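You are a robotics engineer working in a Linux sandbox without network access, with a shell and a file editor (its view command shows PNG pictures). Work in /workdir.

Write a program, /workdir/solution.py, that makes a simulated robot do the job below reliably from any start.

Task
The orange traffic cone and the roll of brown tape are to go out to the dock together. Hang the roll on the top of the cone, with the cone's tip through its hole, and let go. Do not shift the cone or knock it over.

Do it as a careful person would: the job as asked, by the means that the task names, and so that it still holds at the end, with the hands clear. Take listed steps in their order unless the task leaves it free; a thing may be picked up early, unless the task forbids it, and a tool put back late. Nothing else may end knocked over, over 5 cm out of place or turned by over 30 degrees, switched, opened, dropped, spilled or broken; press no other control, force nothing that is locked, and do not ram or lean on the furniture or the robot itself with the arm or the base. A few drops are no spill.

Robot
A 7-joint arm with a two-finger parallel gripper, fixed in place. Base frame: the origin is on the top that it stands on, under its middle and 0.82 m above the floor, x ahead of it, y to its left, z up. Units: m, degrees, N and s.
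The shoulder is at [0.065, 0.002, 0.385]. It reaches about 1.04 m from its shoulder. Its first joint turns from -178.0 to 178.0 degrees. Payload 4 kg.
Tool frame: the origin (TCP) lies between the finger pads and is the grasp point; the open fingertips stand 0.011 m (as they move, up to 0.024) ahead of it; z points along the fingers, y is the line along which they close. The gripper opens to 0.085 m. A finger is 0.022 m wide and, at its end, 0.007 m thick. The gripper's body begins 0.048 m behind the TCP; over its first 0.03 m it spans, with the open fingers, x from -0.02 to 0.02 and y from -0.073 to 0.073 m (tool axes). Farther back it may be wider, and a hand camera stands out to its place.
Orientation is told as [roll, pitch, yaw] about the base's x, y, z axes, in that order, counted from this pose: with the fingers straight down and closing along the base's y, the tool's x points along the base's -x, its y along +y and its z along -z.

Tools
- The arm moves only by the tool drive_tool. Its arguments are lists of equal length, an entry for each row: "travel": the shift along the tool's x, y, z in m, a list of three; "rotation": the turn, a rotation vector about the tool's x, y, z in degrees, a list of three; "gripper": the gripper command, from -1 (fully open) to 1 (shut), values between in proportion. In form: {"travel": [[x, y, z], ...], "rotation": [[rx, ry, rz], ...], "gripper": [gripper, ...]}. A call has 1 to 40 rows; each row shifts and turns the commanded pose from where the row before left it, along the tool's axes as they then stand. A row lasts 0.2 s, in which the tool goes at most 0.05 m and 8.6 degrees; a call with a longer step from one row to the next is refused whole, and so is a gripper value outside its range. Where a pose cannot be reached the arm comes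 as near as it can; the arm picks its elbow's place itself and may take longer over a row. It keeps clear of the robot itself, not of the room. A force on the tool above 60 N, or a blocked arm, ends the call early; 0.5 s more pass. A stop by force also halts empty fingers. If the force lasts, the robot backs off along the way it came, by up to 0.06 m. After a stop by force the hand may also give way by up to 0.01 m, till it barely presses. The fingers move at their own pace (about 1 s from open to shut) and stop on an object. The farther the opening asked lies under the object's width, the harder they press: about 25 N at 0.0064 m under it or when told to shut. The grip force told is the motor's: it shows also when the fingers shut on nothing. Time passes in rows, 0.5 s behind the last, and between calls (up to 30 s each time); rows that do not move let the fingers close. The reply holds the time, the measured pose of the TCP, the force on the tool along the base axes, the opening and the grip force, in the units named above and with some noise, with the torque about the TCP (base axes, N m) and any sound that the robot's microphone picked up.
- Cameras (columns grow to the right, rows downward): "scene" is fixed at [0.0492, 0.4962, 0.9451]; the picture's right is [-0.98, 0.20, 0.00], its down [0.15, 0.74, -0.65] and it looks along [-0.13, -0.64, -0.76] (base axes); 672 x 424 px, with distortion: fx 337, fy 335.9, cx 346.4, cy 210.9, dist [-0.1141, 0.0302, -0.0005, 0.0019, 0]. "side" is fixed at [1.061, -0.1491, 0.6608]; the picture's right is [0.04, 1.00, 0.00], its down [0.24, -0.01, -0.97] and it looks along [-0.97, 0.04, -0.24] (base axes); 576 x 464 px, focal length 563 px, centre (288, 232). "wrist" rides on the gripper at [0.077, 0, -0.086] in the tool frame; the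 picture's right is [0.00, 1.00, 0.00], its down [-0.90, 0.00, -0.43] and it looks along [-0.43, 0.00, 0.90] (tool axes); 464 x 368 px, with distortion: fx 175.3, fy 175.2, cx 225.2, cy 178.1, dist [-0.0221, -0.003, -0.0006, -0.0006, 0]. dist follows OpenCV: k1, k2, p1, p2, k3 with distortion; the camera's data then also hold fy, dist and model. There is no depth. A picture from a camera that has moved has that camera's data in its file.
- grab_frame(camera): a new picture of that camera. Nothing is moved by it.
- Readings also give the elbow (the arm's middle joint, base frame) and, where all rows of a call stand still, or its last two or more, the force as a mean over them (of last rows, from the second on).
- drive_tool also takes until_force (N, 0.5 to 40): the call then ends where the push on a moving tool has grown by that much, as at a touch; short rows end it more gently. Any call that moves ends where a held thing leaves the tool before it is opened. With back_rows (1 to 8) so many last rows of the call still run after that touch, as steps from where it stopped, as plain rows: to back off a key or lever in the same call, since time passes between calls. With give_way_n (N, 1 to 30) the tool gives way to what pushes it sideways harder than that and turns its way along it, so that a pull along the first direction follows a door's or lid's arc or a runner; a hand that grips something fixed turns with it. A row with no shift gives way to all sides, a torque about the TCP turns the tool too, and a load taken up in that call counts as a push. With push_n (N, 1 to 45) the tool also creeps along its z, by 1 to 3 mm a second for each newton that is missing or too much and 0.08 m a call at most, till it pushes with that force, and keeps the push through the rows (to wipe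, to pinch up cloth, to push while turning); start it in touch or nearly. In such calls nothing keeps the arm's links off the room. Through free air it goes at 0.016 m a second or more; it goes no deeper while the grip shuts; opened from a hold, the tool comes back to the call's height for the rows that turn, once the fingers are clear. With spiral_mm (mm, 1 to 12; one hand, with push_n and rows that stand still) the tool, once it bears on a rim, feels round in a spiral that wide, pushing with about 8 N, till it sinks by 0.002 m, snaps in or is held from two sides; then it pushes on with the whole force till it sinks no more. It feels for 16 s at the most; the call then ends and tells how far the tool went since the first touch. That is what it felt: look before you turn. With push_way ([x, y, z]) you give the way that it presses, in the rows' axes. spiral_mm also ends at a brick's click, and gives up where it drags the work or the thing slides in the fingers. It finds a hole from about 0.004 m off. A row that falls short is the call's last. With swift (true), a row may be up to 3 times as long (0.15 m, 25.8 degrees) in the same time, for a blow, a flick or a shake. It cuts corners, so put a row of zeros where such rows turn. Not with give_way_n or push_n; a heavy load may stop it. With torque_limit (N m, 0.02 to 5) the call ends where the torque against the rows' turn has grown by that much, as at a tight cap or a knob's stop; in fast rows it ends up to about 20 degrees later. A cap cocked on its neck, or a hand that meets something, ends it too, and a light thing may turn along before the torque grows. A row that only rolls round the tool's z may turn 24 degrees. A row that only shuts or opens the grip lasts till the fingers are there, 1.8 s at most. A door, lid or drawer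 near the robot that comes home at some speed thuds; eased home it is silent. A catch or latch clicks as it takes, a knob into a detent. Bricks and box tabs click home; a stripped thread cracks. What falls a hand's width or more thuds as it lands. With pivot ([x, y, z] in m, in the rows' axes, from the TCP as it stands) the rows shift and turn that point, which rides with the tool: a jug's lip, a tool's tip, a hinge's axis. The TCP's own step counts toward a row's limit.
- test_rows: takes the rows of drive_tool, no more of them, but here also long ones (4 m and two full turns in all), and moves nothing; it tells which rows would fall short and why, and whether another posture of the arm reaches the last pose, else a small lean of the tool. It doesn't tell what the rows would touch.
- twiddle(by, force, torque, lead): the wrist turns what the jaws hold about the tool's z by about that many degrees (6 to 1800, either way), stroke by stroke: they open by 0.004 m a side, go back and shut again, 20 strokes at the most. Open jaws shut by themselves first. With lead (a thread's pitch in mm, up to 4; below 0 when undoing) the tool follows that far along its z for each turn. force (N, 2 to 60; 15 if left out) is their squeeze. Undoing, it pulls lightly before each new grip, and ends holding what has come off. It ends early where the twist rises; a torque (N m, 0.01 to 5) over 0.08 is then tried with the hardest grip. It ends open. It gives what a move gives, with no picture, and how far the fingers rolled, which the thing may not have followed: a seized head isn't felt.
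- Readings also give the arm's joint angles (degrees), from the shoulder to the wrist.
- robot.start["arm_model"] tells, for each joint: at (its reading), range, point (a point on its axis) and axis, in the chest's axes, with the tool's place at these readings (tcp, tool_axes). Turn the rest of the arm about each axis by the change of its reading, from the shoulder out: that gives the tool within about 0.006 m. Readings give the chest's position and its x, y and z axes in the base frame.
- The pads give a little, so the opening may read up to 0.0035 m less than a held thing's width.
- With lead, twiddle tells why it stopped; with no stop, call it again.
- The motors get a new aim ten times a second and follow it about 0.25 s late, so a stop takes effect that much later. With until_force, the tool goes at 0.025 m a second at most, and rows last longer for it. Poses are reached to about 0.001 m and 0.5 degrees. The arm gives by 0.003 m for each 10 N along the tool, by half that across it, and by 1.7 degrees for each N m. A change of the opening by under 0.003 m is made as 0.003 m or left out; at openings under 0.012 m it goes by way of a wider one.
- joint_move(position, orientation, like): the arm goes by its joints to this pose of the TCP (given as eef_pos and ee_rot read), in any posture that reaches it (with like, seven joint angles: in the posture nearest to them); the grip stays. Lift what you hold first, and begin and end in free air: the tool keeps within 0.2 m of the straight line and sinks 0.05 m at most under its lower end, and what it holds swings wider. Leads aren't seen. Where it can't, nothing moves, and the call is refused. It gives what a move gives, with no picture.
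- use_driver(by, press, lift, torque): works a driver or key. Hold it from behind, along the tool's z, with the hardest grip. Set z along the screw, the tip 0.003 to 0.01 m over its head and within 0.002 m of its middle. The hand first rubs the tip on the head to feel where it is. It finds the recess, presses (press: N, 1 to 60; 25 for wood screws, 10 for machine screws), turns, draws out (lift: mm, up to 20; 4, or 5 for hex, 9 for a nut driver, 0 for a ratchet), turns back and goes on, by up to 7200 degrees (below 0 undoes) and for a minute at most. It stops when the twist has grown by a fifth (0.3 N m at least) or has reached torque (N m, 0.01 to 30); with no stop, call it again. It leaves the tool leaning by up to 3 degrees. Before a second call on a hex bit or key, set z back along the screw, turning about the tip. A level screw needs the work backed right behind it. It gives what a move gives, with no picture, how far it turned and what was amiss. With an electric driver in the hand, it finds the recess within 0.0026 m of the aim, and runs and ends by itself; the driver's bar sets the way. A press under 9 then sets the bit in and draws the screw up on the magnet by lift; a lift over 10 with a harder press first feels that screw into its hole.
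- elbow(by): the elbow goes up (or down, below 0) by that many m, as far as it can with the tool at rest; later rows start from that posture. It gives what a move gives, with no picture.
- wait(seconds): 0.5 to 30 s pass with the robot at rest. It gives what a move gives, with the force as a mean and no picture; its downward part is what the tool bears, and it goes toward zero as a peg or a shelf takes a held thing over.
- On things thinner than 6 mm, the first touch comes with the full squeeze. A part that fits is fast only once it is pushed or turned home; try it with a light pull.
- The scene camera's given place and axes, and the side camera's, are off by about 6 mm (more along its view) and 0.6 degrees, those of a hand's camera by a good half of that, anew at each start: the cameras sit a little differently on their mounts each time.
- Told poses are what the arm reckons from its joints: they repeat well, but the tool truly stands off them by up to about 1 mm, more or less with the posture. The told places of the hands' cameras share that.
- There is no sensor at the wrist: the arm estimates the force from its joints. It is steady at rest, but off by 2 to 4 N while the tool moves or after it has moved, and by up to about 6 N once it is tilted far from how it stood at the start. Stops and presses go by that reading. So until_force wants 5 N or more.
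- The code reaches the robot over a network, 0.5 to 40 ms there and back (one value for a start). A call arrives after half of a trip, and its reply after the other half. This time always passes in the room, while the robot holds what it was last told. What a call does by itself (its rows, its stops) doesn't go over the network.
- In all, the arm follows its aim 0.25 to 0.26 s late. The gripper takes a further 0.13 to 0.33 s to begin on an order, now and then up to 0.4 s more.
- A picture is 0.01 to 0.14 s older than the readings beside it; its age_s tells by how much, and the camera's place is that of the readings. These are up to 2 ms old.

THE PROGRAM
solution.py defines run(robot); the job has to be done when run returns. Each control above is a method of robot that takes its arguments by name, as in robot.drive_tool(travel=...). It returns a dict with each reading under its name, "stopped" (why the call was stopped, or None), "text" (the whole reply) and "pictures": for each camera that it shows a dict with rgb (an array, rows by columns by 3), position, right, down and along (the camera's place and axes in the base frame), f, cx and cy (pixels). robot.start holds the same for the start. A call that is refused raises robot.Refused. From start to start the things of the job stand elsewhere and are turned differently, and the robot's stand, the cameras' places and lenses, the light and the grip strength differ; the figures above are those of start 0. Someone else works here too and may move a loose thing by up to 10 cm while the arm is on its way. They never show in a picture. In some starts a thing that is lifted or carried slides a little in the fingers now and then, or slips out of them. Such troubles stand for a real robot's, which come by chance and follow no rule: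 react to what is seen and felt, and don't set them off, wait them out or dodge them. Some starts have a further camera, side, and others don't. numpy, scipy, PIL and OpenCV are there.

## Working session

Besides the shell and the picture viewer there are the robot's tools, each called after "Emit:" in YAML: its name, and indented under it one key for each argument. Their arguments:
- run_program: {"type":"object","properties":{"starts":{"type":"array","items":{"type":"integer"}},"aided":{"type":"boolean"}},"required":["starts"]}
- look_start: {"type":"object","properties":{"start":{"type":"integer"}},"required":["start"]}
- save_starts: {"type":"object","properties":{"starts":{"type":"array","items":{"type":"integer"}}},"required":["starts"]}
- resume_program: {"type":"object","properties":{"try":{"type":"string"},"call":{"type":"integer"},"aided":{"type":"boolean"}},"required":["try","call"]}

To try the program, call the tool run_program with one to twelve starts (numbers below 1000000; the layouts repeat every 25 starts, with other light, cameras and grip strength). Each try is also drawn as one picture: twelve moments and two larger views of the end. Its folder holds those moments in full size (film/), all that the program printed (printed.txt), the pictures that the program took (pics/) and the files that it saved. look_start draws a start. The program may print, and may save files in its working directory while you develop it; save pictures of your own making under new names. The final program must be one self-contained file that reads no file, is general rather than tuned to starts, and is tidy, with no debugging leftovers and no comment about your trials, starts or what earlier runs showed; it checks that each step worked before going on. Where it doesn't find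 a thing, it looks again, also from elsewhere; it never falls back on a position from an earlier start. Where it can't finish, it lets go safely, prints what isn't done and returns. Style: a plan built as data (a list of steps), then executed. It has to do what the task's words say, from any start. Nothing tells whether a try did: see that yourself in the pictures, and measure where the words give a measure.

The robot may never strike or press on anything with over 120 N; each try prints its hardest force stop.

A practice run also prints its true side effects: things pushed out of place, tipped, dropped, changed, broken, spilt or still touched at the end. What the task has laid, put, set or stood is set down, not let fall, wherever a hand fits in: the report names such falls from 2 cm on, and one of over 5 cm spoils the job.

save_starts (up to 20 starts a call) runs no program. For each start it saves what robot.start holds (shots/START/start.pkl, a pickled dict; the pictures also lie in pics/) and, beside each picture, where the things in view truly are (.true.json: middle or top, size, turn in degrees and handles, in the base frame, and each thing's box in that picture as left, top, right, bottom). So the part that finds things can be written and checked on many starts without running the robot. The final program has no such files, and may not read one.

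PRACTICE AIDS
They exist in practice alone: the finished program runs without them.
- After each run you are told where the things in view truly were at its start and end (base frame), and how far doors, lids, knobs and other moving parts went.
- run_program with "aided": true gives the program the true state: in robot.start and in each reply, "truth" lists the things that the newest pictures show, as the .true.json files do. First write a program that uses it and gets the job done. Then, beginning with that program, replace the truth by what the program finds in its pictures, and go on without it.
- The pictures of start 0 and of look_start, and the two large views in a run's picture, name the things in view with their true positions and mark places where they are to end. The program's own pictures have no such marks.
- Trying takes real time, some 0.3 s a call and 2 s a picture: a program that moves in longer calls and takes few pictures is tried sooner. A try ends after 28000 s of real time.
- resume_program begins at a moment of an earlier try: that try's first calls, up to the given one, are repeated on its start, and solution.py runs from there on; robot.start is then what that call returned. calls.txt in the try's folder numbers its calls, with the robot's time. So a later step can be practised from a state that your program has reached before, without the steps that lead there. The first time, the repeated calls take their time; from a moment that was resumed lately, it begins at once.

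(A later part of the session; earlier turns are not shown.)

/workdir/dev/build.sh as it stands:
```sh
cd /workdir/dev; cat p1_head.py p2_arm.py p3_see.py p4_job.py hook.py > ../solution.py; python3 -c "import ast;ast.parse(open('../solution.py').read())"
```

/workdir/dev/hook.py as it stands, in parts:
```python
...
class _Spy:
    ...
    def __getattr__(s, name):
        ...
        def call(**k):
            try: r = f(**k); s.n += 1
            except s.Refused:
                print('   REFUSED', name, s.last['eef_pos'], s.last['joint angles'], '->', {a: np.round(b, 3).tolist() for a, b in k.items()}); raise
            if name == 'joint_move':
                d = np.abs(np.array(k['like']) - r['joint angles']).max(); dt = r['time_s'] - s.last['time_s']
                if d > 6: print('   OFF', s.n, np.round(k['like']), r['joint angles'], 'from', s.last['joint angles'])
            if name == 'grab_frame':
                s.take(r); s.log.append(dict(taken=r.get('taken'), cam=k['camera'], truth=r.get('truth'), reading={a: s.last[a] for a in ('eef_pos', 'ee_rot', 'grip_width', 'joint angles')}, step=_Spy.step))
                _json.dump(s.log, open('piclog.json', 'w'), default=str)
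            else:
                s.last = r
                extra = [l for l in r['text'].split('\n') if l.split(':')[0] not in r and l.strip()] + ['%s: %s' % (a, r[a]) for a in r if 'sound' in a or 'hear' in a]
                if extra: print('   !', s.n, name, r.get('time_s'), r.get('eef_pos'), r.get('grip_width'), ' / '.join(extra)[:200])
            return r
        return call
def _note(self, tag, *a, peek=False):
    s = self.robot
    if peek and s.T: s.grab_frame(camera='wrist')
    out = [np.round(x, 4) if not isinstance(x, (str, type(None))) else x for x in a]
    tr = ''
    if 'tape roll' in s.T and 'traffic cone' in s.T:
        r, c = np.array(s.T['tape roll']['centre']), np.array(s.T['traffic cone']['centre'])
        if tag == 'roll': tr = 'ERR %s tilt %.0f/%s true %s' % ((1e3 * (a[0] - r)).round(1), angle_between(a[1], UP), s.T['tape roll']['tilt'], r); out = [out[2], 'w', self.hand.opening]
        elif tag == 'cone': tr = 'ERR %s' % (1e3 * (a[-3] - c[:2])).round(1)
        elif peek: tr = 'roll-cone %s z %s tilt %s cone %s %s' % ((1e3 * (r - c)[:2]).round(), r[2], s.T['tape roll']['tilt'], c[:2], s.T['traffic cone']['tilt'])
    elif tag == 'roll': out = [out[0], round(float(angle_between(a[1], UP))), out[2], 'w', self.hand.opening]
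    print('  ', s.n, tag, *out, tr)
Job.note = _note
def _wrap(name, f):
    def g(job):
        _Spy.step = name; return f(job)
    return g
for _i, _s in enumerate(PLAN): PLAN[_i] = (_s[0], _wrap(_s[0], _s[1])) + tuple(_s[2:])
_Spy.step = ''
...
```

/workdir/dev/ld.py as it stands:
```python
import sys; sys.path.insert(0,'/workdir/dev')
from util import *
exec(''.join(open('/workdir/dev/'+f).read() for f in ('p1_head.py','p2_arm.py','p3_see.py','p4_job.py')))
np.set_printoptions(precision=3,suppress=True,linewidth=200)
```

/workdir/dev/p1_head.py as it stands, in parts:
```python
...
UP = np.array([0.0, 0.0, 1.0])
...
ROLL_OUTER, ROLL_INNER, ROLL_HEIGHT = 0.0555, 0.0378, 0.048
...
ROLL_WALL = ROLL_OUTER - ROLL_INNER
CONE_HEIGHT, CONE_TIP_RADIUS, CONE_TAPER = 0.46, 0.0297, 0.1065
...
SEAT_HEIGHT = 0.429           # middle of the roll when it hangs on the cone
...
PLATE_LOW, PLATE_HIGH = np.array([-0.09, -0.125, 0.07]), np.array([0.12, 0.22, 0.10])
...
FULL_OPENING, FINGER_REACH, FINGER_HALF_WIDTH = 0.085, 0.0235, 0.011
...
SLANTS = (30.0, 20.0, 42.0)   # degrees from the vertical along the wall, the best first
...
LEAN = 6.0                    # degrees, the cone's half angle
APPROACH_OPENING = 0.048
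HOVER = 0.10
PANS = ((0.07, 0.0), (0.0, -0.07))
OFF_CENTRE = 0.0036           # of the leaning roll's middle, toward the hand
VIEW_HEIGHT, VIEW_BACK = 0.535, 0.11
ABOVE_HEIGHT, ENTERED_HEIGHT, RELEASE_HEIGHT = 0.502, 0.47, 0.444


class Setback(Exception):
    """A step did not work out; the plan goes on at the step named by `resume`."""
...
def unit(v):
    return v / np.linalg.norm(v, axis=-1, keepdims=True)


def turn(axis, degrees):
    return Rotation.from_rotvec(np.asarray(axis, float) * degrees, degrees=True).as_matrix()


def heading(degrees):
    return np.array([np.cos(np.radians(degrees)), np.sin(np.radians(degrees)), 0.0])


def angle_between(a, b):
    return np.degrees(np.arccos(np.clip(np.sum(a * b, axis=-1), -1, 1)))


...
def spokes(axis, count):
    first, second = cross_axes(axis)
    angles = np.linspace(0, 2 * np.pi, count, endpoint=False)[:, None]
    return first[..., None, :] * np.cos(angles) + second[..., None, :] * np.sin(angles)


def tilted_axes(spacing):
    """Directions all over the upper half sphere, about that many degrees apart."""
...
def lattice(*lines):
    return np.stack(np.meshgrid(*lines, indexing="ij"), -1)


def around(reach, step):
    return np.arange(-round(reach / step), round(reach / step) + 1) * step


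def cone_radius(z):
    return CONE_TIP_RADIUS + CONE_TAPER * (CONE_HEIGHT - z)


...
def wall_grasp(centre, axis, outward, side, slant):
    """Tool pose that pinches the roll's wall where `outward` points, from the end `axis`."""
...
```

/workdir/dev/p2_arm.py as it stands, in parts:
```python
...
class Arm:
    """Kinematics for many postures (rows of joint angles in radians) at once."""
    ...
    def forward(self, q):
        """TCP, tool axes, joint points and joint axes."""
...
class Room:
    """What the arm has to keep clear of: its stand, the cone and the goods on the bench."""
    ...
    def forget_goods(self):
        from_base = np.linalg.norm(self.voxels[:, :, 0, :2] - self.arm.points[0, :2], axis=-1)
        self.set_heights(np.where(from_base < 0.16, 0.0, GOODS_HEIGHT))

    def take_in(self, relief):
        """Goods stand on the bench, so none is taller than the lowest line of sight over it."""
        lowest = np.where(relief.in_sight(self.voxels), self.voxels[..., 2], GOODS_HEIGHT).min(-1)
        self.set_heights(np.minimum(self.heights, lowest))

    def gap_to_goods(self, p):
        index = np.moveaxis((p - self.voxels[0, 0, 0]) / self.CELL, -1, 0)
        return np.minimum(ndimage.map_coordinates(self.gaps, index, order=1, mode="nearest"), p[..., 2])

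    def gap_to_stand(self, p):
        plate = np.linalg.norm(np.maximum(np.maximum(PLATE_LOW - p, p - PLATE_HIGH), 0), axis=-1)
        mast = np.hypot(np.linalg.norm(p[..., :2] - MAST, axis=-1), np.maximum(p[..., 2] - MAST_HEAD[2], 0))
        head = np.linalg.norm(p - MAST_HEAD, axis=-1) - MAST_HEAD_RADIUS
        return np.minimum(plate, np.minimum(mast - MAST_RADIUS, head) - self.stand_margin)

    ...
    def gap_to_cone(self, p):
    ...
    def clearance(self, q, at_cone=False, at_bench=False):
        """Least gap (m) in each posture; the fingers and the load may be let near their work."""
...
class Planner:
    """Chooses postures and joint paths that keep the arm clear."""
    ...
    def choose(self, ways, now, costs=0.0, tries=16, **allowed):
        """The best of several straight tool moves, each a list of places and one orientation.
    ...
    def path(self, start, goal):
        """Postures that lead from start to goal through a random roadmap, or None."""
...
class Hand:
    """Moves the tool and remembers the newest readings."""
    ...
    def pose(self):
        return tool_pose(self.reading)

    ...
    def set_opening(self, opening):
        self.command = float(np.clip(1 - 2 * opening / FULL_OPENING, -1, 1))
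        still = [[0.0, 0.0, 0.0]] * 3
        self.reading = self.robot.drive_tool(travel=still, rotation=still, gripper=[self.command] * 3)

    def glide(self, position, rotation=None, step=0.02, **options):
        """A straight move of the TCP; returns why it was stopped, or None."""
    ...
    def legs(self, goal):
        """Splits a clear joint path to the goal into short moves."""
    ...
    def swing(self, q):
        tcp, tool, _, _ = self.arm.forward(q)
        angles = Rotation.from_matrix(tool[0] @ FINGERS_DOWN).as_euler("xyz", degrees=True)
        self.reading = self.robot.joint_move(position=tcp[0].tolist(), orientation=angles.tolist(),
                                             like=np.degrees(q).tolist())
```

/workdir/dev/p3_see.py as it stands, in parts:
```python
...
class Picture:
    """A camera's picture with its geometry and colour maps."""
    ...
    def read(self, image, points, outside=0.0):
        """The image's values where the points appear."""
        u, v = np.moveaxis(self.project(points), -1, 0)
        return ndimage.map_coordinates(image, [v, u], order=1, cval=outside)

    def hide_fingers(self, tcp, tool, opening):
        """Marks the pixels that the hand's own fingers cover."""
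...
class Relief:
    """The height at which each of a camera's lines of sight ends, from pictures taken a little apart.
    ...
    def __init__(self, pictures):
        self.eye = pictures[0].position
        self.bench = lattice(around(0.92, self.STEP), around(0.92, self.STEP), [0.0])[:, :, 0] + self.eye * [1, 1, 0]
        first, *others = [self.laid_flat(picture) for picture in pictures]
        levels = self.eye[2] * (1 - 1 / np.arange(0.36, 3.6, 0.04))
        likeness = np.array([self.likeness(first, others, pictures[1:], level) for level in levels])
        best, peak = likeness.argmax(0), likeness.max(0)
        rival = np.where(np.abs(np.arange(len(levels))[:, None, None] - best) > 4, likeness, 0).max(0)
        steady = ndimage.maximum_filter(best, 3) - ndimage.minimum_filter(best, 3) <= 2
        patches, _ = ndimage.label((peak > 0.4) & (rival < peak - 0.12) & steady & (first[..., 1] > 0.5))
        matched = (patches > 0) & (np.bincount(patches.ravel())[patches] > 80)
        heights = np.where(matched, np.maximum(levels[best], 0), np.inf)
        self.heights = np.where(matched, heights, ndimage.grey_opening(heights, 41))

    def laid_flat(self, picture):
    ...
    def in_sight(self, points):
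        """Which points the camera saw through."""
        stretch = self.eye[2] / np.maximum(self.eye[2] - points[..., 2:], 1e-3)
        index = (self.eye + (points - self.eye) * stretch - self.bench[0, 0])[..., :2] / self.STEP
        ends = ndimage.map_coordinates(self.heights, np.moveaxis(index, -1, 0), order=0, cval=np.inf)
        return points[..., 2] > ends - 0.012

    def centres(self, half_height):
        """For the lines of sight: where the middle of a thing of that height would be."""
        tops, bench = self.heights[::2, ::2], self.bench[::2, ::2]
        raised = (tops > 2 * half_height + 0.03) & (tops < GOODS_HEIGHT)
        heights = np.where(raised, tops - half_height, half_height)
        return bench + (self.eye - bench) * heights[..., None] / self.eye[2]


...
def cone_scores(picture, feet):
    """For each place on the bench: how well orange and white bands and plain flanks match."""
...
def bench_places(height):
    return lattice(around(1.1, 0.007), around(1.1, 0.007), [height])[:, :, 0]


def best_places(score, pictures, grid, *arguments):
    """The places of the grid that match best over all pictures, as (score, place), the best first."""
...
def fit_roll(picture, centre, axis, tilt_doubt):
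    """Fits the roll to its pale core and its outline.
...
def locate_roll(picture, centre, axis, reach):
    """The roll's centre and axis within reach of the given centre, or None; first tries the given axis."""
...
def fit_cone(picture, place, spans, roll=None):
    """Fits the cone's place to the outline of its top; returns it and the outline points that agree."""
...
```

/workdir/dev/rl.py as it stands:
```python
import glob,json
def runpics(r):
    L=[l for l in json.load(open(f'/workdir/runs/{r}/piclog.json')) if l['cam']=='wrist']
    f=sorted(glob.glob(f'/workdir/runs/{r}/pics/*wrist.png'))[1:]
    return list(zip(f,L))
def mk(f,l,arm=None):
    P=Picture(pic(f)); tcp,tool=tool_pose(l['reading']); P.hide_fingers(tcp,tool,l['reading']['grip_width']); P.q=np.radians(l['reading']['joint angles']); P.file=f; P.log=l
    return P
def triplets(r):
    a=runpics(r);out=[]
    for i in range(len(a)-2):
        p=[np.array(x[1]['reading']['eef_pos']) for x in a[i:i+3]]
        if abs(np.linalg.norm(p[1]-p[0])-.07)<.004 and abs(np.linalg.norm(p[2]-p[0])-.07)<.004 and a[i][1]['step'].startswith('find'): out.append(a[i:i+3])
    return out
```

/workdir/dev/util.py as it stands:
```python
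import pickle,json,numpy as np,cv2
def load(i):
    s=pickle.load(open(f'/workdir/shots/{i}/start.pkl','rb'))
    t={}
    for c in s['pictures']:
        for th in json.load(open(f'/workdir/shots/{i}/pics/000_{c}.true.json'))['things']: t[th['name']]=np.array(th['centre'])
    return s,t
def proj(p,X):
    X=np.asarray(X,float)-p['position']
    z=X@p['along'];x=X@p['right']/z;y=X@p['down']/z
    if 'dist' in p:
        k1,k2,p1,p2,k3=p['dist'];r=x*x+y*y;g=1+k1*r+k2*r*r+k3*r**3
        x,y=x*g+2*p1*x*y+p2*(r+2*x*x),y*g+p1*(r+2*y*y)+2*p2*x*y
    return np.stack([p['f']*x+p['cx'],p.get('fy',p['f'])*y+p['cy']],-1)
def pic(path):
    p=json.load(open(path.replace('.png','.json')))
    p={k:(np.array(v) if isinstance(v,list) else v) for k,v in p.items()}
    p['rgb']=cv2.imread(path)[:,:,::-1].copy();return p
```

View /tmp/a.png

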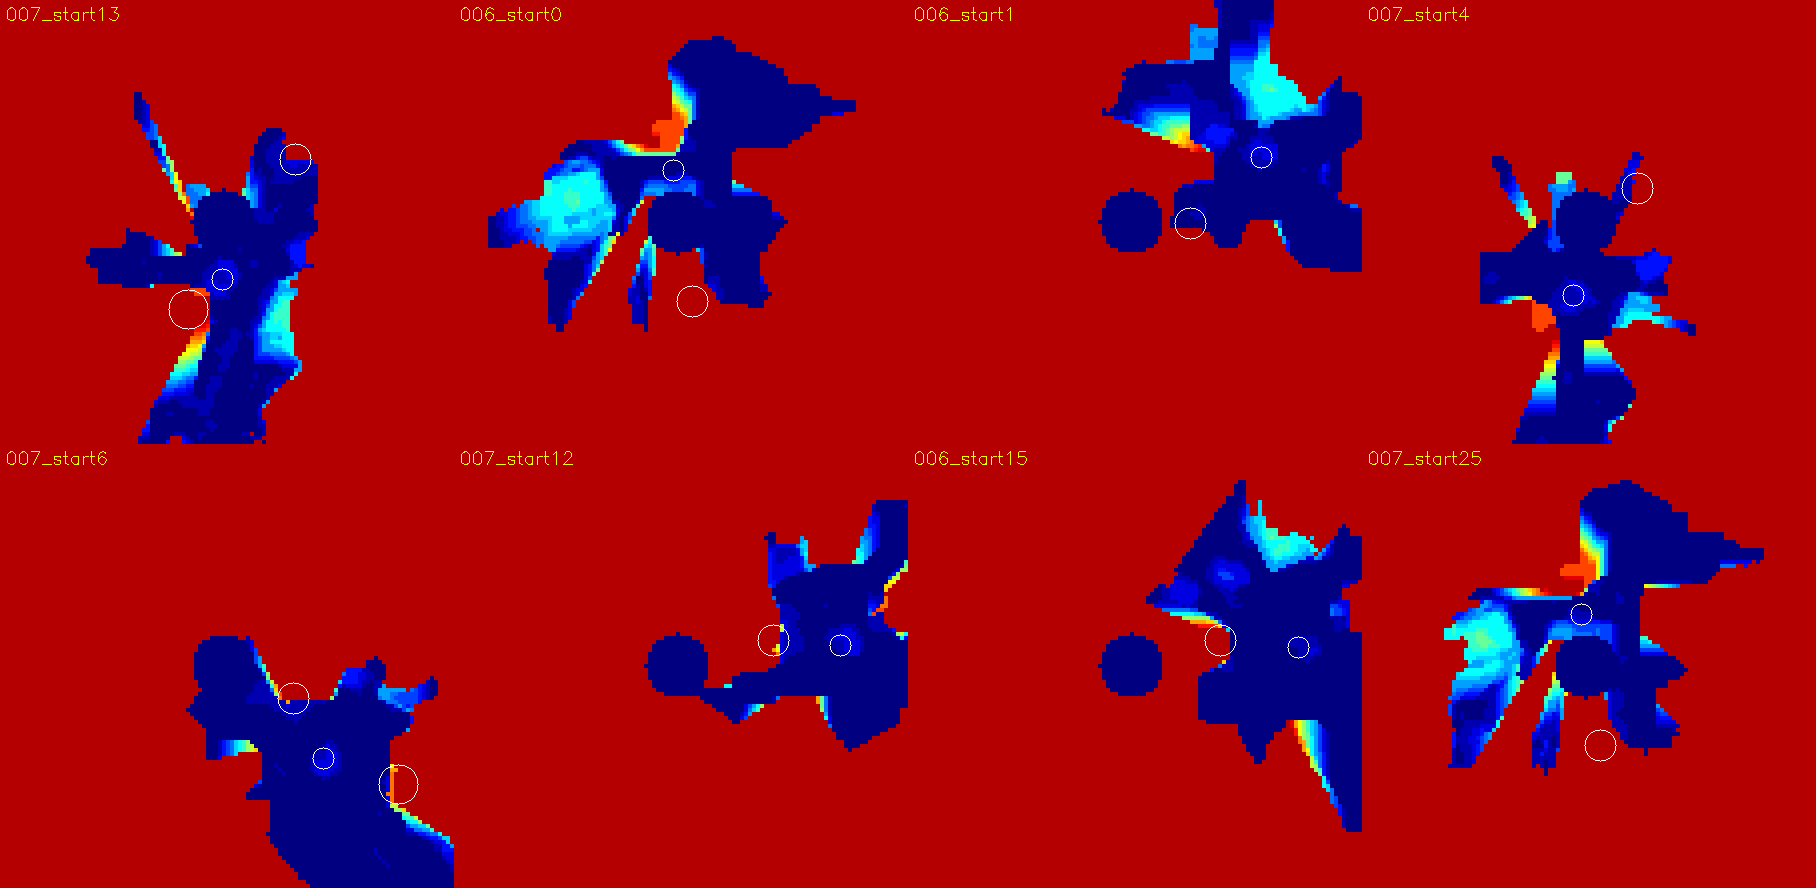

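```bash
cd /workdir/dev && python3 - <<'E'
s=open('p3_see.py').read()
s=s.replace('''        self.heights = np.where(matched, heights, ndimage.grey_opening(heights, 41))
''','''        bridged = ndimage.grey_opening(heights, 33)
        self.heights = np.where(matched | (first[..., 1] < 0.5), heights, bridged)
''')
s=s.replace('''        ends = ndimage.map_coordinates(self.heights, np.moveaxis(index, -1, 0), order=0, cval=np.inf)
''','''        ends = ndimage.map_coordinates(ndimage.maximum_filter(self.heights, 7), np.moveaxis(index, -1, 0),
                                       order=0, cval=np.inf)
''')
open('p3_see.py','w').write(s)
s=open('p1_head.py').read()
s=s.replace('''VIEW_HEIGHT, VIEW_BACK = 0.535, 0.11
ABOVE_HEIGHT, ENTERED_HEIGHT, RELEASE_HEIGHT = 0.502, 0.47, 0.444
''','''VIEW_HEIGHT, VIEW_BACK = 0.535, 0.11
ABOVE_HEIGHT, ENTERED_HEIGHT = 0.502, 0.47
FINGER_DIP = 0.008            # how far the inner finger fits down beside the tip
''')
open('p1_head.py','w').write(s)
E
cat > p4_job.py <<'E'

# ---------------------------------------------------------------- the job

class Job:
    """The steps of the job and what they have found out."""

    def __init__(self, robot):
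        self.robot = robot
        self.arm = Arm(robot.start)
        self.room = Room(self.arm)
        self.planner = Planner(self.arm, self.room)
        self.hand = Hand(robot, self.arm, self.planner)
        self.camera_shift = np.zeros(3)
        self.viewpoints = []
        self.roll, self.roll_axis = None, UP
        self.last_seen = []
        self.grasp, self.failed_grasps = None, []
        self.lifted_pose = None
        self.toward_hand = None

        tcp, tool = self.hand.pose
        wrist = Picture(robot.start["pictures"]["wrist"])
        self.camera_place, self.camera_axes = tool.T @ (wrist.position - tcp), wrist.axes @ tool

    # -- looking

    def picture(self, camera="wrist"):
        data = self.robot.grab_frame(camera=camera)["pictures"][camera]
        if camera != "wrist":
            return Picture(data)
        tcp, tool = self.hand.pose
        picture = Picture(data, tool @ self.camera_shift)
        picture.hide_fingers(tcp, tool, self.hand.opening)
        return picture

    def all_pictures(self):
        return [self.picture(camera) for camera in self.robot.start["pictures"]]

    def look_at(self, target, heights, pans=()):
        """Brings the hand camera over a point and returns a picture, and one more for each pan."""
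        aim = unit(self.camera_axes[2] - 0.15 * self.camera_axes[1])
        frame = np.column_stack([self.camera_axes[0], np.cross(aim, self.camera_axes[0]), aim])
        toward_base = unit((self.arm.points[0] - target) * [1, 1, 0])
        offsets = [np.zeros(3)] + [r * heading(angle) for r in (0.12, 0.25, 0.4) for angle in range(0, 360, 45)]
        ways, costs = [], []
        for height, offset in ((height, offset) for height in heights for offset in offsets):
            eye = np.r_[target[:2], height] + offset
            sight = np.linspace(eye, target, 30)[:-3]
            gap = self.room.gap_to_stand(sight).min()
            if self.room.cone is not None:
                gap = min(gap, self.room.gap_to_cone(sight).min())
            along = unit(target - eye)
            for angle in range(0, 360, 45):
                right = unit(np.cross(along, heading(angle)))
                down = np.cross(along, right)
                tool = np.column_stack([right, down, along]) @ frame.T
                tcp = eye - tool @ self.camera_place
                ways.append(([tcp] + [tcp + np.array(pan) @ self.camera_axes[:2] @ tool.T for pan in pans], tool))
                repeats = sum(max(np.sum(tool * seen) - 1, 0) for place, seen in self.viewpoints
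                              if np.linalg.norm(place - tcp) < 0.25)
                costs.append(5 * np.linalg.norm(offset) + 40 * max(0.06 - gap, 0) + 2 * abs(height - heights[0])
                             + 0.5 * max(down @ toward_base, 0) + 0.5 * repeats)
        choice = self.planner.choose(ways, self.hand.joints, costs, tries=4)
        if choice is None:
            return []
        self.travel(choice[1])
        self.viewpoints.append(self.hand.pose)
        pictures = [self.picture()]
        for place in ways[choice[0]][0][1:]:
            self.hand.glide(place, step=0.03)
            pictures.append(self.picture())
        return pictures

    def places_around(self):
        """Points all round the stand, the nearest to the hand first."""
        places = [0.55 * heading(angle) for angle in range(-135, 136, 45)]
        return sorted(places, key=lambda place: np.linalg.norm(place - self.hand.pose[0]))

    def survey(self, target):
        """Maps the goods round a point; returns the roll's rough centre and axis if it lies in view."""
        pictures = self.look_at(target * [1, 1, 0], heights=(0.6, 0.52, 0.68), pans=PANS)
        if not pictures:
            return None
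        relief = Relief(pictures)
        self.room.take_in(relief)
        for axes, least in (([UP], 1.4), (tilted_axes(25), 1.0)):
            matches = [(score, centre, axis) for axis in axes for score, centre
                       in best_places(roll_scores, pictures, relief.centres(half_height(axis)), axis)[:1]]
            score, centre, axis = max(matches, key=lambda match: match[0], default=(0, None, None))
            self.note('survey', score, centre, axis)  # DEV
            if score > least:
                return centre, axis
        return None

    def see_lying_roll(self, reach):
        """Updates the roll's pose from a new picture; returns how far off the old one was."""
        picture = self.picture()
        seen = locate_roll(picture, self.roll, self.roll_axis, reach)
        self.note('roll', seen)  # DEV
        if seen is None:
            raise Setback("the roll is not where it was", resume="find the roll")
        centre, axis = seen
        if abs(centre[2] - ROLL_HEIGHT / 2) < 0.014 and angle_between(axis, UP) < 6:
            centre, axis = fit_roll(picture, centre, UP, tilt_doubt=0.5)[0], UP
            rise = (centre[2] - ROLL_HEIGHT / 2) * UP
            self.camera_shift -= self.hand.pose[1].T @ rise
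            centre = centre - rise
        moved = np.linalg.norm(centre - self.roll) + ROLL_OUTER * np.linalg.norm(axis - self.roll_axis)
        self.roll, self.roll_axis = centre, axis
        return moved

    def see_held_roll(self, picture):
        """Measures how the roll sits in the fingers."""
        tcp, tool = self.hand.pose
        centre, axis = self.room.load
        seen = locate_roll(picture, tcp + tool @ centre, tool @ axis, reach=0.018)
        self.note('roll', seen)  # DEV
        if seen is None:
            self.hand.set_opening(0.0)
            self.check_grip()
            raise Setback("the roll cannot be made out in the fingers", resume="find the roll")
        self.room.load = tool.T @ (seen[0] - tcp), tool.T @ seen[1]
        return seen

    # -- moving

    def check_grip(self, resume="find the roll"):
        if self.room.load is not None and self.hand.opening < ROLL_WALL / 2:
            self.room.load = None
            self.last_seen = [self.hand.pose[0]]
            raise Setback("the roll slipped out of the fingers", resume=resume)

    def travel(self, goal):
        for posture in self.hand.legs(goal):
            before = self.hand.joints
            try:
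                self.hand.swing(posture)
            except self.robot.Refused as refusal:
                self.room.stand_margin += 0.01
                raise Setback(f"the move was refused: {refusal}") from refusal
            self.check_grip()
            if self.hand.reading["stopped"]:
                self.hand.swing(before)
                self.room.forget_goods()
                raise Setback("the arm met something on its way",
                              resume="find the roll" if self.room.load is None else None)

    def grasp_pose(self, outward, side, slant):
        outward = unit(outward - (outward @ self.roll_axis) * self.roll_axis)
        return wall_grasp(self.roll, self.roll_axis, outward, side, slant)

    def grasp_cost(self, end, outward, side, slant):
        """Prefers the best slant, free room for the outer finger, and grasps unlike those that failed."""
        crowding = max(0.05 - self.room.gap_to_goods(self.roll + [0.095 * outward + 0.04 * end])[0], 0)
        likeness = sum(max(outward @ other, 0) + max(side * other_side * (outward @ other), 0)
                       for other, other_side, _ in self.failed_grasps)
        return 0.1 * abs(slant - SLANTS[0]) + 40 * crowding + 1.5 * likeness

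    def way_up(self):
        """Shifts that lift the roll, first drawing it out from under the stand's plate if need be."""
        away = (self.roll - np.clip(self.roll, PLATE_LOW, PLATE_HIGH)) * [1, 1, 0]
        missing = ROLL_OUTER + 0.012 - np.linalg.norm(away)
        pull = missing * unit(away) if missing > 0 and away.any() and self.roll[2] < PLATE_LOW[2] else np.zeros(3)
        return [0.007 * UP, 0.007 * UP + pull, HOVER * UP + pull]

    def hanging_pose(self, height, toward_hand, back=0.0):
        """Tool pose that holds the roll on the cone's axis at a height, or that far back from it."""
        centre, axis = self.room.load
        outward = unit(np.cross(np.cross(axis, -centre), axis))
        lean = turn(np.cross(UP, toward_hand), LEAN)
        tool = (lean @ np.column_stack([toward_hand, UP, np.cross(toward_hand, UP)])
                @ np.array([outward, axis, np.cross(outward, axis)]))
        place = self.room.cone + height * UP + OFF_CENTRE * toward_hand - back * unit(tool[:, 0] * [1, 1, 0])
        return place - tool @ centre, tool

    def release_height(self, toward_hand):
        """The roll's height when the inner finger is as far down beside the tip as it fits."""
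        tcp, tool = self.hanging_pose(SEAT_HEIGHT, toward_hand)
        fingertip = tcp[2] + FINGER_REACH * tool[2, 2] - FINGER_HALF_WIDTH * abs(tool[2, 0])
        return SEAT_HEIGHT + max(CONE_HEIGHT - FINGER_DIP - fingertip, 0.003)

    def set_roll_down(self):
        """Puts a held roll back where it was lifted."""
        if self.room.load is None:
            return
        joints, tcp, tool = self.lifted_pose
        self.travel(joints)
        self.hand.glide(tcp, tool)
        self.hand.glide(tcp - HOVER * UP, step=0.005, until_force=7)
        self.hand.set_opening(APPROACH_OPENING)
        self.room.load = None
        self.hand.glide(self.hand.pose[0] + HOVER * self.roll_axis)

    # -- steps

    def find_cone(self):
        self.room.cone = None
        feet, pictures = bench_places(0.0), self.all_pictures()
        guesses = [place for _, place in best_places(cone_scores, pictures, feet)[:1]]
        for target in [None] + guesses + self.places_around():
            if target is not None:
                pictures += self.look_at(target + 0.2 * UP, heights=(0.72, 0.8))
            for score, place in best_places(cone_scores, pictures, feet)[:1]:
                self.note('coarse cone', score, place)  # DEV
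                if score > 0.7:
                    self.room.cone = place
                    return
        raise Setback("the cone is nowhere to be seen")

    def find_roll(self):
        self.set_roll_down()
        if self.hand.command > -1:
            self.hand.set_opening(FULL_OPENING)
        matches = best_places(roll_scores, self.all_pictures(), bench_places(ROLL_HEIGHT / 2))
        self.note('coarse roll', *matches[0])  # DEV
        likely = [place for score, place in matches if score > 0.8]
        possible = [place for score, place in matches[:2] if 0.4 < score <= 0.8]
        for target in likely + self.last_seen + possible + self.places_around():
            seen = self.survey(target)
            if seen is not None:
                self.roll, self.roll_axis = seen
                self.last_seen = [self.roll]
                return
        raise Setback("the roll is nowhere to be seen")

    def reach_over_roll(self):
        grasps = [(end, outward, side, slant) for end in (self.roll_axis, -self.roll_axis) if end[2] > -0.2
                  for outward in spokes(end, 24) if outward[2] > -0.4 for side in (1, -1) for slant in SLANTS]
        ways = []
        for end, *grasp in grasps:
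            tcp, tool = wall_grasp(self.roll, end, *grasp)
            ways.append((tcp + np.array([HOVER * end, HOVER / 2 * end, *self.way_up()]), tool))
        choice = self.planner.choose(ways, self.hand.joints, [self.grasp_cost(*grasp) for grasp in grasps],
                                     at_bench=True, at_cone=self.roll[2] > SEAT_HEIGHT - 0.02)
        if choice is None:
            raise Setback("no clear way to the roll is known", resume="find the roll")
        self.roll_axis, *self.grasp = grasps[choice[0]]
        self.note('grasp', *self.grasp, self.planner.last, np.degrees(choice[1]))  # DEV
        self.hand.set_opening(APPROACH_OPENING)
        self.travel(choice[1])
        if self.see_lying_roll(reach=0.15) > 0.025:
            raise Setback("the roll lies otherwise than planned for")

    def straddle_wall(self):
        hover = self.hand.pose
        try:
            for height, reach in ((0.035, 0.12), (0.0, 0.015)):
                tcp, tool = self.grasp_pose(*self.grasp)
                if self.hand.glide(tcp + height * self.roll_axis, tool, step=0.005, until_force=8):
                    self.failed_grasps.append(self.grasp)
                    raise Setback("the hand met something on its way down", resume="reach over the roll")
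                if self.see_lying_roll(reach) > 0.012:
                    raise Setback("the roll has moved", resume="reach over the roll")
        except Setback:
            self.hand.glide(*hover)
            raise
        self.hand.glide(*self.grasp_pose(*self.grasp))

    def grip_wall(self):
        self.hand.set_opening(0.0)
        tcp, tool = self.hand.pose
        if not ROLL_WALL - 0.004 < self.hand.opening < ROLL_WALL + 0.010:
            self.failed_grasps.append(self.grasp)
            self.hand.set_opening(APPROACH_OPENING)
            self.hand.glide(tcp + HOVER * self.roll_axis)
            raise Setback("the fingers did not shut on the wall", resume="find the roll")
        self.room.load = tool.T @ (self.roll - tcp), tool.T @ self.roll_axis
        self.failed_grasps = []

    def lift_roll(self):
        start = self.hand.pose[0]
        for shift in self.way_up():
            if np.linalg.norm(start + shift - self.hand.pose[0]) > 0.003:
                self.hand.glide(start + shift, step=0.012)
        self.check_grip()
        self.lifted_pose = self.hand.joints, *self.hand.pose
        self.see_held_roll(self.picture())

    def carry_to_cone(self):
        headings = [heading(angle) for angle in range(0, 360, 10)]
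        ways = []
        for toward in headings:
            stations = [(VIEW_HEIGHT, VIEW_BACK), (VIEW_HEIGHT, VIEW_BACK / 2), (ABOVE_HEIGHT, 0),
                        (self.release_height(toward), 0), (VIEW_HEIGHT, 0)]
            poses = [self.hanging_pose(height, toward, back) for height, back in stations]
            ways.append(([tcp for tcp, _ in poses], poses[0][1]))
        choice = self.planner.choose(ways, self.hand.joints, tries=40, at_cone=True)
        if choice is None:
            raise Setback("the cone's tip is out of reach with this grasp", resume="find the roll")
        self.toward_hand = headings[choice[0]]
        self.note('place', self.toward_hand, self.planner.last, np.degrees(choice[1]))  # DEV
        self.travel(choice[1])

    def sight_cone(self):
        picture = self.picture()
        roll = self.see_held_roll(picture)
        feet = self.room.cone + lattice(around(0.15, 0.004), around(0.15, 0.004), [0.0]).reshape(-1, 3)
        guess = feet[np.argmax(cone_scores(picture, feet))]
        place, agreeing = fit_cone(picture, guess, (0.016, 0.008, 0.004, 0.002), roll)
        self.note('cone', guess, place, agreeing, fit_cone.last)  # DEV
        if agreeing < 30:
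            self.find_cone()
            raise Setback("the cone's tip was not where expected", resume="carry the roll to the cone")
        moved, self.room.cone = np.linalg.norm(place - self.room.cone), place
        if moved > 0.04:
            raise Setback("the cone stands elsewhere than planned for", resume="carry the roll to the cone")

    def thread_tip(self):
        """Lowers the roll in stages, lining the hole up with the tip after each."""
        self.hand.glide(*self.hanging_pose(VIEW_HEIGHT - 0.01, self.toward_hand))
        self.check_grip(resume="draw the hand back")
        try:
            for height in (ABOVE_HEIGHT, ENTERED_HEIGHT):
                self.lower_to(height)
                picture = self.picture()
                roll = self.see_held_roll(picture)
                place, agreeing = fit_cone(picture, self.room.cone, (0.005, 0.003, 0.002), roll)
                self.note('cone', place, agreeing, fit_cone.last)  # DEV
                if agreeing < 15:
                    raise Setback("the tip does not show in the hole", resume="carry the roll to the cone")
                self.room.cone = place
                self.hand.glide(*self.hanging_pose(height, self.toward_hand))
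                self.check_grip()
            self.lower_to(self.release_height(self.toward_hand))
        except Setback as setback:
            if self.room.load is None:
                setback.resume = "draw the hand back"
            else:
                self.hand.glide(self.hand.pose[0] + (VIEW_HEIGHT - ENTERED_HEIGHT) * UP, step=0.008)
            raise

    def lower_to(self, height):
        tcp, tool = self.hanging_pose(height, self.toward_hand)
        self.hand.glide(tcp, tool, step=0.004, until_force=7)
        self.check_grip()
        self.note('lowered', height, self.hand.pose[0] - tcp, self.hand.reading['ft_force'], self.hand.reading['stopped'], peek=height < 0.465)  # DEV
        if self.hand.pose[0][2] - tcp[2] > 0.005:
            raise Setback("the roll caught on the tip", resume="carry the roll to the cone")

    def let_go(self):
        self.hand.set_opening(self.hand.opening + 0.004)
        self.room.load = None
        self.note('open', self.hand.reading['ft_force'], self.hand.opening, peek=True)  # DEV

    def draw_back(self):
        leaning = turn(np.cross(UP, self.toward_hand), LEAN) @ UP
        self.hand.glide(self.hand.pose[0] + 0.025 * leaning + 0.001 * self.toward_hand, step=0.005)
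        self.hand.glide(self.hand.pose[0] + 0.07 * UP)

    def check_result(self):
        seat = self.room.cone + SEAT_HEIGHT * UP
        seen = locate_roll(self.picture(), seat + 0.005 * UP, UP, reach=0.03)
        self.note('roll', seen)  # DEV
        if seen is None:
            raise Setback("the roll is not on the cone", resume="find the roll")
        if np.linalg.norm(seen[0] - seat) > 0.014:
            self.roll, self.roll_axis = seen
            raise Setback("the roll is stuck on the tip", resume="reach over the roll")

    def clear_hand(self):
        tcp, tool = self.hand.pose
        self.hand.glide(tcp - 0.06 * tool[:, 2])


Step = namedtuple("Step", "name action tries")

PLAN = [
    Step("find the cone", Job.find_cone, 2),
    Step("find the roll", Job.find_roll, 4),
    Step("reach over the roll", Job.reach_over_roll, 12),
    Step("straddle its wall", Job.straddle_wall, 8),
    Step("grip the wall", Job.grip_wall, 4),
    Step("lift the roll", Job.lift_roll, 8),
    Step("carry the roll to the cone", Job.carry_to_cone, 8),
    Step("sight the cone's tip", Job.sight_cone, 6),
    Step("thread the tip through the hole", Job.thread_tip, 6),
    Step("let go", Job.let_go, 1),
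    Step("draw the hand back", Job.draw_back, 1),
    Step("check the result", Job.check_result, 6),
    Step("clear the hand", Job.clear_hand, 1),
]


def run(robot):
    job = Job(robot)
    names = [step.name for step in PLAN]
    index, failures = 0, Counter()
    while index < len(PLAN):
        step = PLAN[index]
        try:
            step.action(job)
            index += 1
        except (Setback, robot.Refused) as setback:
            print(f"{step.name}: {setback}")
            failures[step.name] += 1
            if failures[step.name] >= step.tries:
                return give_up(job, step)
            index = names.index(getattr(setback, "resume", None) or step.name)
    print("Done: the roll hangs on the cone.")


def give_up(job, step):
    try:
        job.set_roll_down()
    except (Setback, job.robot.Refused) as setback:
        print(f"set the roll down: {setback}")
    print(f"Not done: could not {step.name}, so the roll may not hang on the cone.")
E
python3 - <<'E'
s=open('/workdir/dev/p1_head.py').read()
s=s.replace('''def cone_radius(z):''','''def half_height(axis):
    """How high the roll's middle is when it rests with its axis that way."""
    return ROLL_HEIGHT / 2 * abs(axis[2]) + ROLL_OUTER * np.hypot(axis[0], axis[1])


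def cone_radius(z):''')
open('/workdir/dev/p1_head.py','w').write(s)
s=open('/workdir/dev/hook.py').read()
a=s.index('def _note(');b=s.index('Job.note = _note')
s=s[:a]+'''def _note(self, tag, *a, peek=False):
    s = self.robot
    if peek and s.T: s.grab_frame(camera='wrist')
    out = [np.round(x, 4) if not isinstance(x, (str, type(None))) else x for x in a] if tag != 'roll' else []
    tr = ''
    if tag == 'roll':
        out = ['share %.2f/%d' % locate_roll.last, 'w', self.hand.opening] + (['NONE'] if a[0] is None else [a[0][0], 'tilt %.0f' % angle_between(a[0][1], UP)])
    if 'tape roll' in s.T and 'traffic cone' in s.T:
        r, c = np.array(s.T['tape roll']['centre']), np.array(s.T['traffic cone']['centre'])
        if tag == 'roll': tr = 'ERR %s true tilt %s' % ((1e3 * (a[0][0] - r)).round(1) if a[0] else r, s.T['tape roll']['tilt'])
        elif tag == 'cone': tr = 'ERR %s' % (1e3 * (a[-3][:2] - c[:2])).round(1)
        elif tag == 'survey': tr = 'true %s %s' % (r, s.T['tape roll']['tilt'])
        elif peek: tr = 'roll-cone %s z %s tilt %s cone %s %s' % ((1e3 * (r - c)[:2]).round(), r[2], s.T['tape roll']['tilt'], c[:2], s.T['traffic cone']['tilt'])
    if _VERBOSE or tag in ('grasp', 'place', 'survey') or (tag == 'roll' and locate_roll.last[0] < 0.7): print('  ', s.n, tag, *out, tr)
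    print('  ', s.n, '%.0fs' % s.last['time_s'], tag, *out, tr, file=_LOG, flush=True)
_VERBOSE = False
_LOG = open('notes.txt', 'w')
'''+s[b:]
s=s.replace("for _i, _s in enumerate(PLAN): PLAN[_i] = (_s[0], _wrap(_s[0], _s[1])) + tuple(_s[2:])","for _i, _s in enumerate(PLAN): PLAN[_i] = _s._replace(action=_wrap(_s[0], _s[1]))")
s=s.replace("if d > 6: print('   OFF'","if d > 6 and abs(r['joint angles'][1]) > 12: print('   OFF'")
open('/workdir/dev/hook.py','w').write(s)
E
sh build.sh; cat t_plan.py
```

```text
import time,sys
exec(open('p1_head.py').read()+open('p2_arm.py').read())
from util import load
for i in range(25):
    s,t=load(i);t0=time.time()
    arm=Arm(s);room=Room(arm);pl=Planner(arm,room)
    room.cone=t['traffic cone'][:2];room.roll=c=t['tape roll']
    opts=[(a,sd,sl) for sl in SLANTS for sd in(1,-1) for a in range(0,360,15)]
    ways=[]
    for a,sd,sl in opts:
        p,R=wall_grasp(c,UP,heading(a),sd,sl);ways.append(([p+UP*h for h in np.linspace(HOVER,0,4)],R))
    r=pl.choose(ways,arm.home,costs=np.array([abs(o[2]-30)*.1 for o in opts]),at_bench=True)
    if r is None: print(i,'none');continue
    k,q=r;l1=pl.last;rt=pl.path(arm.home,q)
    p,R=wall_grasp(c,UP,heading(opts[k][0]),*opts[k][1:]);room.load=(R.T@(c-p),R.T@UP)
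    ways=[]
    for a in range(0,360,10):
        o=heading(a);ax=turn(np.cross(UP,o),LEAN)@UP;o2=turn(np.cross(UP,o),LEAN)@o
        p,R=wall_grasp(np.r_[room.cone,SEAT_HEIGHT],ax,o2,*opts[k][1:]);ways.append(([p+UP*h for h in np.linspace(.125,0,4)],R))
    r=pl.choose(ways,q,at_cone=True,tries=40)
    if r is None: print(i,'no place');continue
    rt2=pl.path(q,r[1])
    print(i,opts[k],np.round(l1,3),np.degrees(q).round(),rt and len(rt),'|',r[0]*10,np.round(pl.last,3),np.degrees(r[1]).round(),rt2 and len(rt2),round(time.time()-t0,1))
```

```bash
cd /workdir && cat > /tmp/q.py <<'E'
exec(open('/workdir/dev/ld.py').read());exec(open('/workdir/dev/rl.py').read())
import os,time
for r in sorted(os.listdir('runs')):
    if r[:3] not in('006','007'): continue
    o=[]
    for f,l in runpics(r):
        if l['step'].startswith('find'): continue
        tr=[t for t in l['truth'] if t['name']=='tape roll']
        if not tr: continue
        P=mk(f,l);c=np.array(tr[0]['centre'])
        t=time.time();seen=locate_roll(P,c+[.004,-.003,0],UP,.018)
        o.append('%s %.2f/%d'%(l['step'][:4],*locate_roll.last))
    print(r,' '.join(o))
s,t=load(11)
arm=Arm(s);room=Room(arm);pl=Planner(arm,room);room.cone=np.r_[t['traffic cone'][:2],0]
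print(room.clearance(arm.home[None]))
for k in range(3):
    t0=time.time();rt=pl.path(arm.home,np.radians([70,35,0,60,0,60,90]));print(time.time()-t0)
    q=arm.home
    for g in rt: print('   ',np.degrees(g).round(),arm.forward(g)[0],room.clearance(np.linspace(q,g,40)).min());q=g
E
time python3 /tmp/q.py
```

```text
006_start0 reac 0.83/1 stra 0.98/1 stra 0.89/1 lift 0.91/1 sigh 0.98/1 brin 0.82/1 brin 0.82/1 lowe 0.82/1 let  0.88/1 chec 1.00/1
006_start1 reac 1.00/1 stra 1.00/1 reac 0.89/1 stra 1.00/1 stra 0.98/1 lift 1.00/1 sigh 0.91/1 brin 0.98/1 brin 0.89/1 lowe 0.87/1 let  0.98/1 chec 1.00/1
006_start15 reac 0.72/1 stra 0.81/1 stra 0.75/1 lift 0.76/1 sigh 0.86/1 brin 0.85/1 brin 0.79/1 lowe 0.87/1 let  0.93/1 chec 0.95/1
007_start11 
007_start12 reac 0.94/1 stra 0.94/1 stra 0.87/1 lift 0.76/1 sigh 0.56/1 brin 0.89/1 brin 0.83/1 lowe 0.86/1 let  0.92/1 chec 0.95/1
007_start13 reac 1.00/1 stra 1.00/1 reac 1.00/1 reac 0.98/1
007_start25 reac 0.87/1 stra 1.00/1 stra 1.00/1 lift 0.92/1 sigh 0.81/1 brin 0.81/1 brin 0.83/1 lowe 0.89/1 let  0.95/1 chec 0.95/1
007_start4 reac 0.97/1 stra 0.95/1 stra 0.77/1 lift 0.66/1 sigh 0.79/1 brin 0.86/1 brin 0.81/1 lowe 0.89/1 let  1.00/1 chec 1.00/1
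007_start6 reac 0.97/1 stra 0.92/1 stra 0.97/1 reac 0.90/1 stra 0.83/1 stra 0.85/1 reac 0.67/1 stra 0.71/1 stra 0.73/1 lift 0.69/1 reac 0.89/1 stra 0.86/1 stra 0.74/1 lift 0.88/1 sigh 0.79/1 brin 0.88/1 brin 0.90/1 lowe 0.90/1 let  0.94/1 chec 1.00/1
[-0.033]
1.270813226699829
    [172.  32.  83.  56. -10. 114.  91.] [[-0.132  0.349  0.584]] -0.03265440278053818
    [172.  26.  74.  50. -28. 114.  90.] [[-0.255  0.315  0.6  ]] 0.04931944873029668
    [172.  23.  63.  37. -26. 113.  86.] [[-0.308  0.293  0.671]] 0.04439465307417567
    [172.  20.  70.  27. -53. 114.  73.] [[-0.374  0.217  0.765]] 0.03079188524061919
    [169. -19.  43.  25. -73. 114.  38.] [[-0.064 -0.065  1.012]] 0.005299626002378398
    [155. -45.  32.  38. -78. 114.  63.] [[ 0.15  -0.206  0.971]] 0.09999999999999998
    [150. -38.   5.  53. -29. 114.  65.] [[-0.029 -0.078  0.843]] 0.09999999999999998
    [143. -25.  15.  25. -13.  77.  80.] [[-0.015  0.106  1.154]] 0.09999999999999998
    [108. -26.  37.  49.   2.  83.  88.] [[0.293 0.236 0.922]] 0.09999999999999998
    [ 95. -27.  37.  36.  -6. 114.  89.] [[0.234 0.096 0.884]] 0.09999999999999998
    [ 81.  -6.  45.  41.  11. 114. 106.] [[0.362 0.119 0.788]] 0.08412242247136115
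    [ 46.  -3.  42.  46.  -0. 107.  86.] [[0.417 0.016 0.762]] 0.08100021331074655
    [ 51.  21.  31.  21.  -3. 114.  68.] [[0.471 0.256 0.739]] 0.06295579273134874
    [70. 35.  0. 60.  0. 60. 90.] [[0.293 0.644 0.421]] -0.010097248684303891
0.3816258907318115
    [172.  38.  94.  49. -23. 107. 105.] [[-0.189  0.408  0.609]] -0.03265440278053818
    [172.  21.  77.  27. -20. 105. 103.] [[-0.242  0.381  0.787]] 0.03135610614761631
    [172. -15.  79.  26.  11. 114.  92.] [[0.215 0.329 0.841]] -0.001691131449652196
    [131. -15.  78.  29. -13. 108. 102.] [[0.303 0.244 0.882]] 0.10399999999999998
    [128.  -4.  67.  34. -19.  79. 103.] [[0.213 0.421 0.971]] 0.06110540214258831
    [112. -13.  53.  49. -22.  72.  84.] [[0.256 0.377 0.943]] 0.06110540214258831
    [103.  -6.  48.  77. -11.  77.  62.] [[0.276 0.374 0.634]] 0.07370840459928626
    [73. -2. 22. 86.  5. 67. 75.] [[0.363 0.337 0.565]] 0.0503187379977608
    [64. 21. 11. 67. -9. 66. 80.] [[0.366 0.518 0.506]] 0.03167980288207418
    [ 56.  24.  -0.  55. -12.  63.  79.] [[0.378 0.589 0.596]] 0.05128333117619005
    [70. 35.  0. 60.  0. 60. 90.] [[0.293 0.644 0.421]] -0.010097248684303891
1.2179322242736816
    [172.  44.  69.  42.   4. 114.  72.] [[-0.232  0.375  0.571]] -0.03265440278053818
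    [168.  23.  46.  45.  -9. 106.  78.] [[-0.307  0.316  0.614]] 0.03830857401827295
    [164.  28.  24.  33. -23. 114.  88.] [[-0.424  0.17   0.609]] 0.03830857401827295
    [172. -11.  19.  36. -23. 112. 122.] [[-0.205  0.041  0.868]] 0.021285208948473605
    [172. -49.  12.  76. -59. 114. 103.] [[ 0.097 -0.201  0.8  ]] 0.05578718544320513
    [136. -40.  22.  63. -47. 100. 127.] [[-0.051 -0.009  0.911]] 0.08863827578333344
    [114. -44.   8.  37. -73.  88. 101.] [[-0.089 -0.294  1.053]] 0.08863827578333344
    [ 90. -31.  22.  38. -43.  89.  69.] [[0.004 0.097 1.065]] 0.09999999999999995
    [ 67. -26.  19.  28.  -9.  72.  75.] [[0.201 0.07  1.157]] 0.09999999999999998
    [45. -6. 27. 46.  9. 66. 84.] [[0.522 0.082 0.958]] 0.07612626430782093
    [47. 22. 22. 46. -9. 70. 92.] [[0.607 0.365 0.666]] 0.06489800937177309
    [61. 28.  6. 58. -6. 61. 93.] [[0.411 0.585 0.519]] 0.08286906292708007
    [66. 29.  1. 59. -3. 60. 84.] [[0.34  0.623 0.503]] 0.06972578343869208
    [70. 35.  0. 60.  0. 60. 90.] [[0.293 0.644 0.421]] -0.010097248684303891
real	0m11.166s
user	0m10.838s
sys	0m0.456s
```

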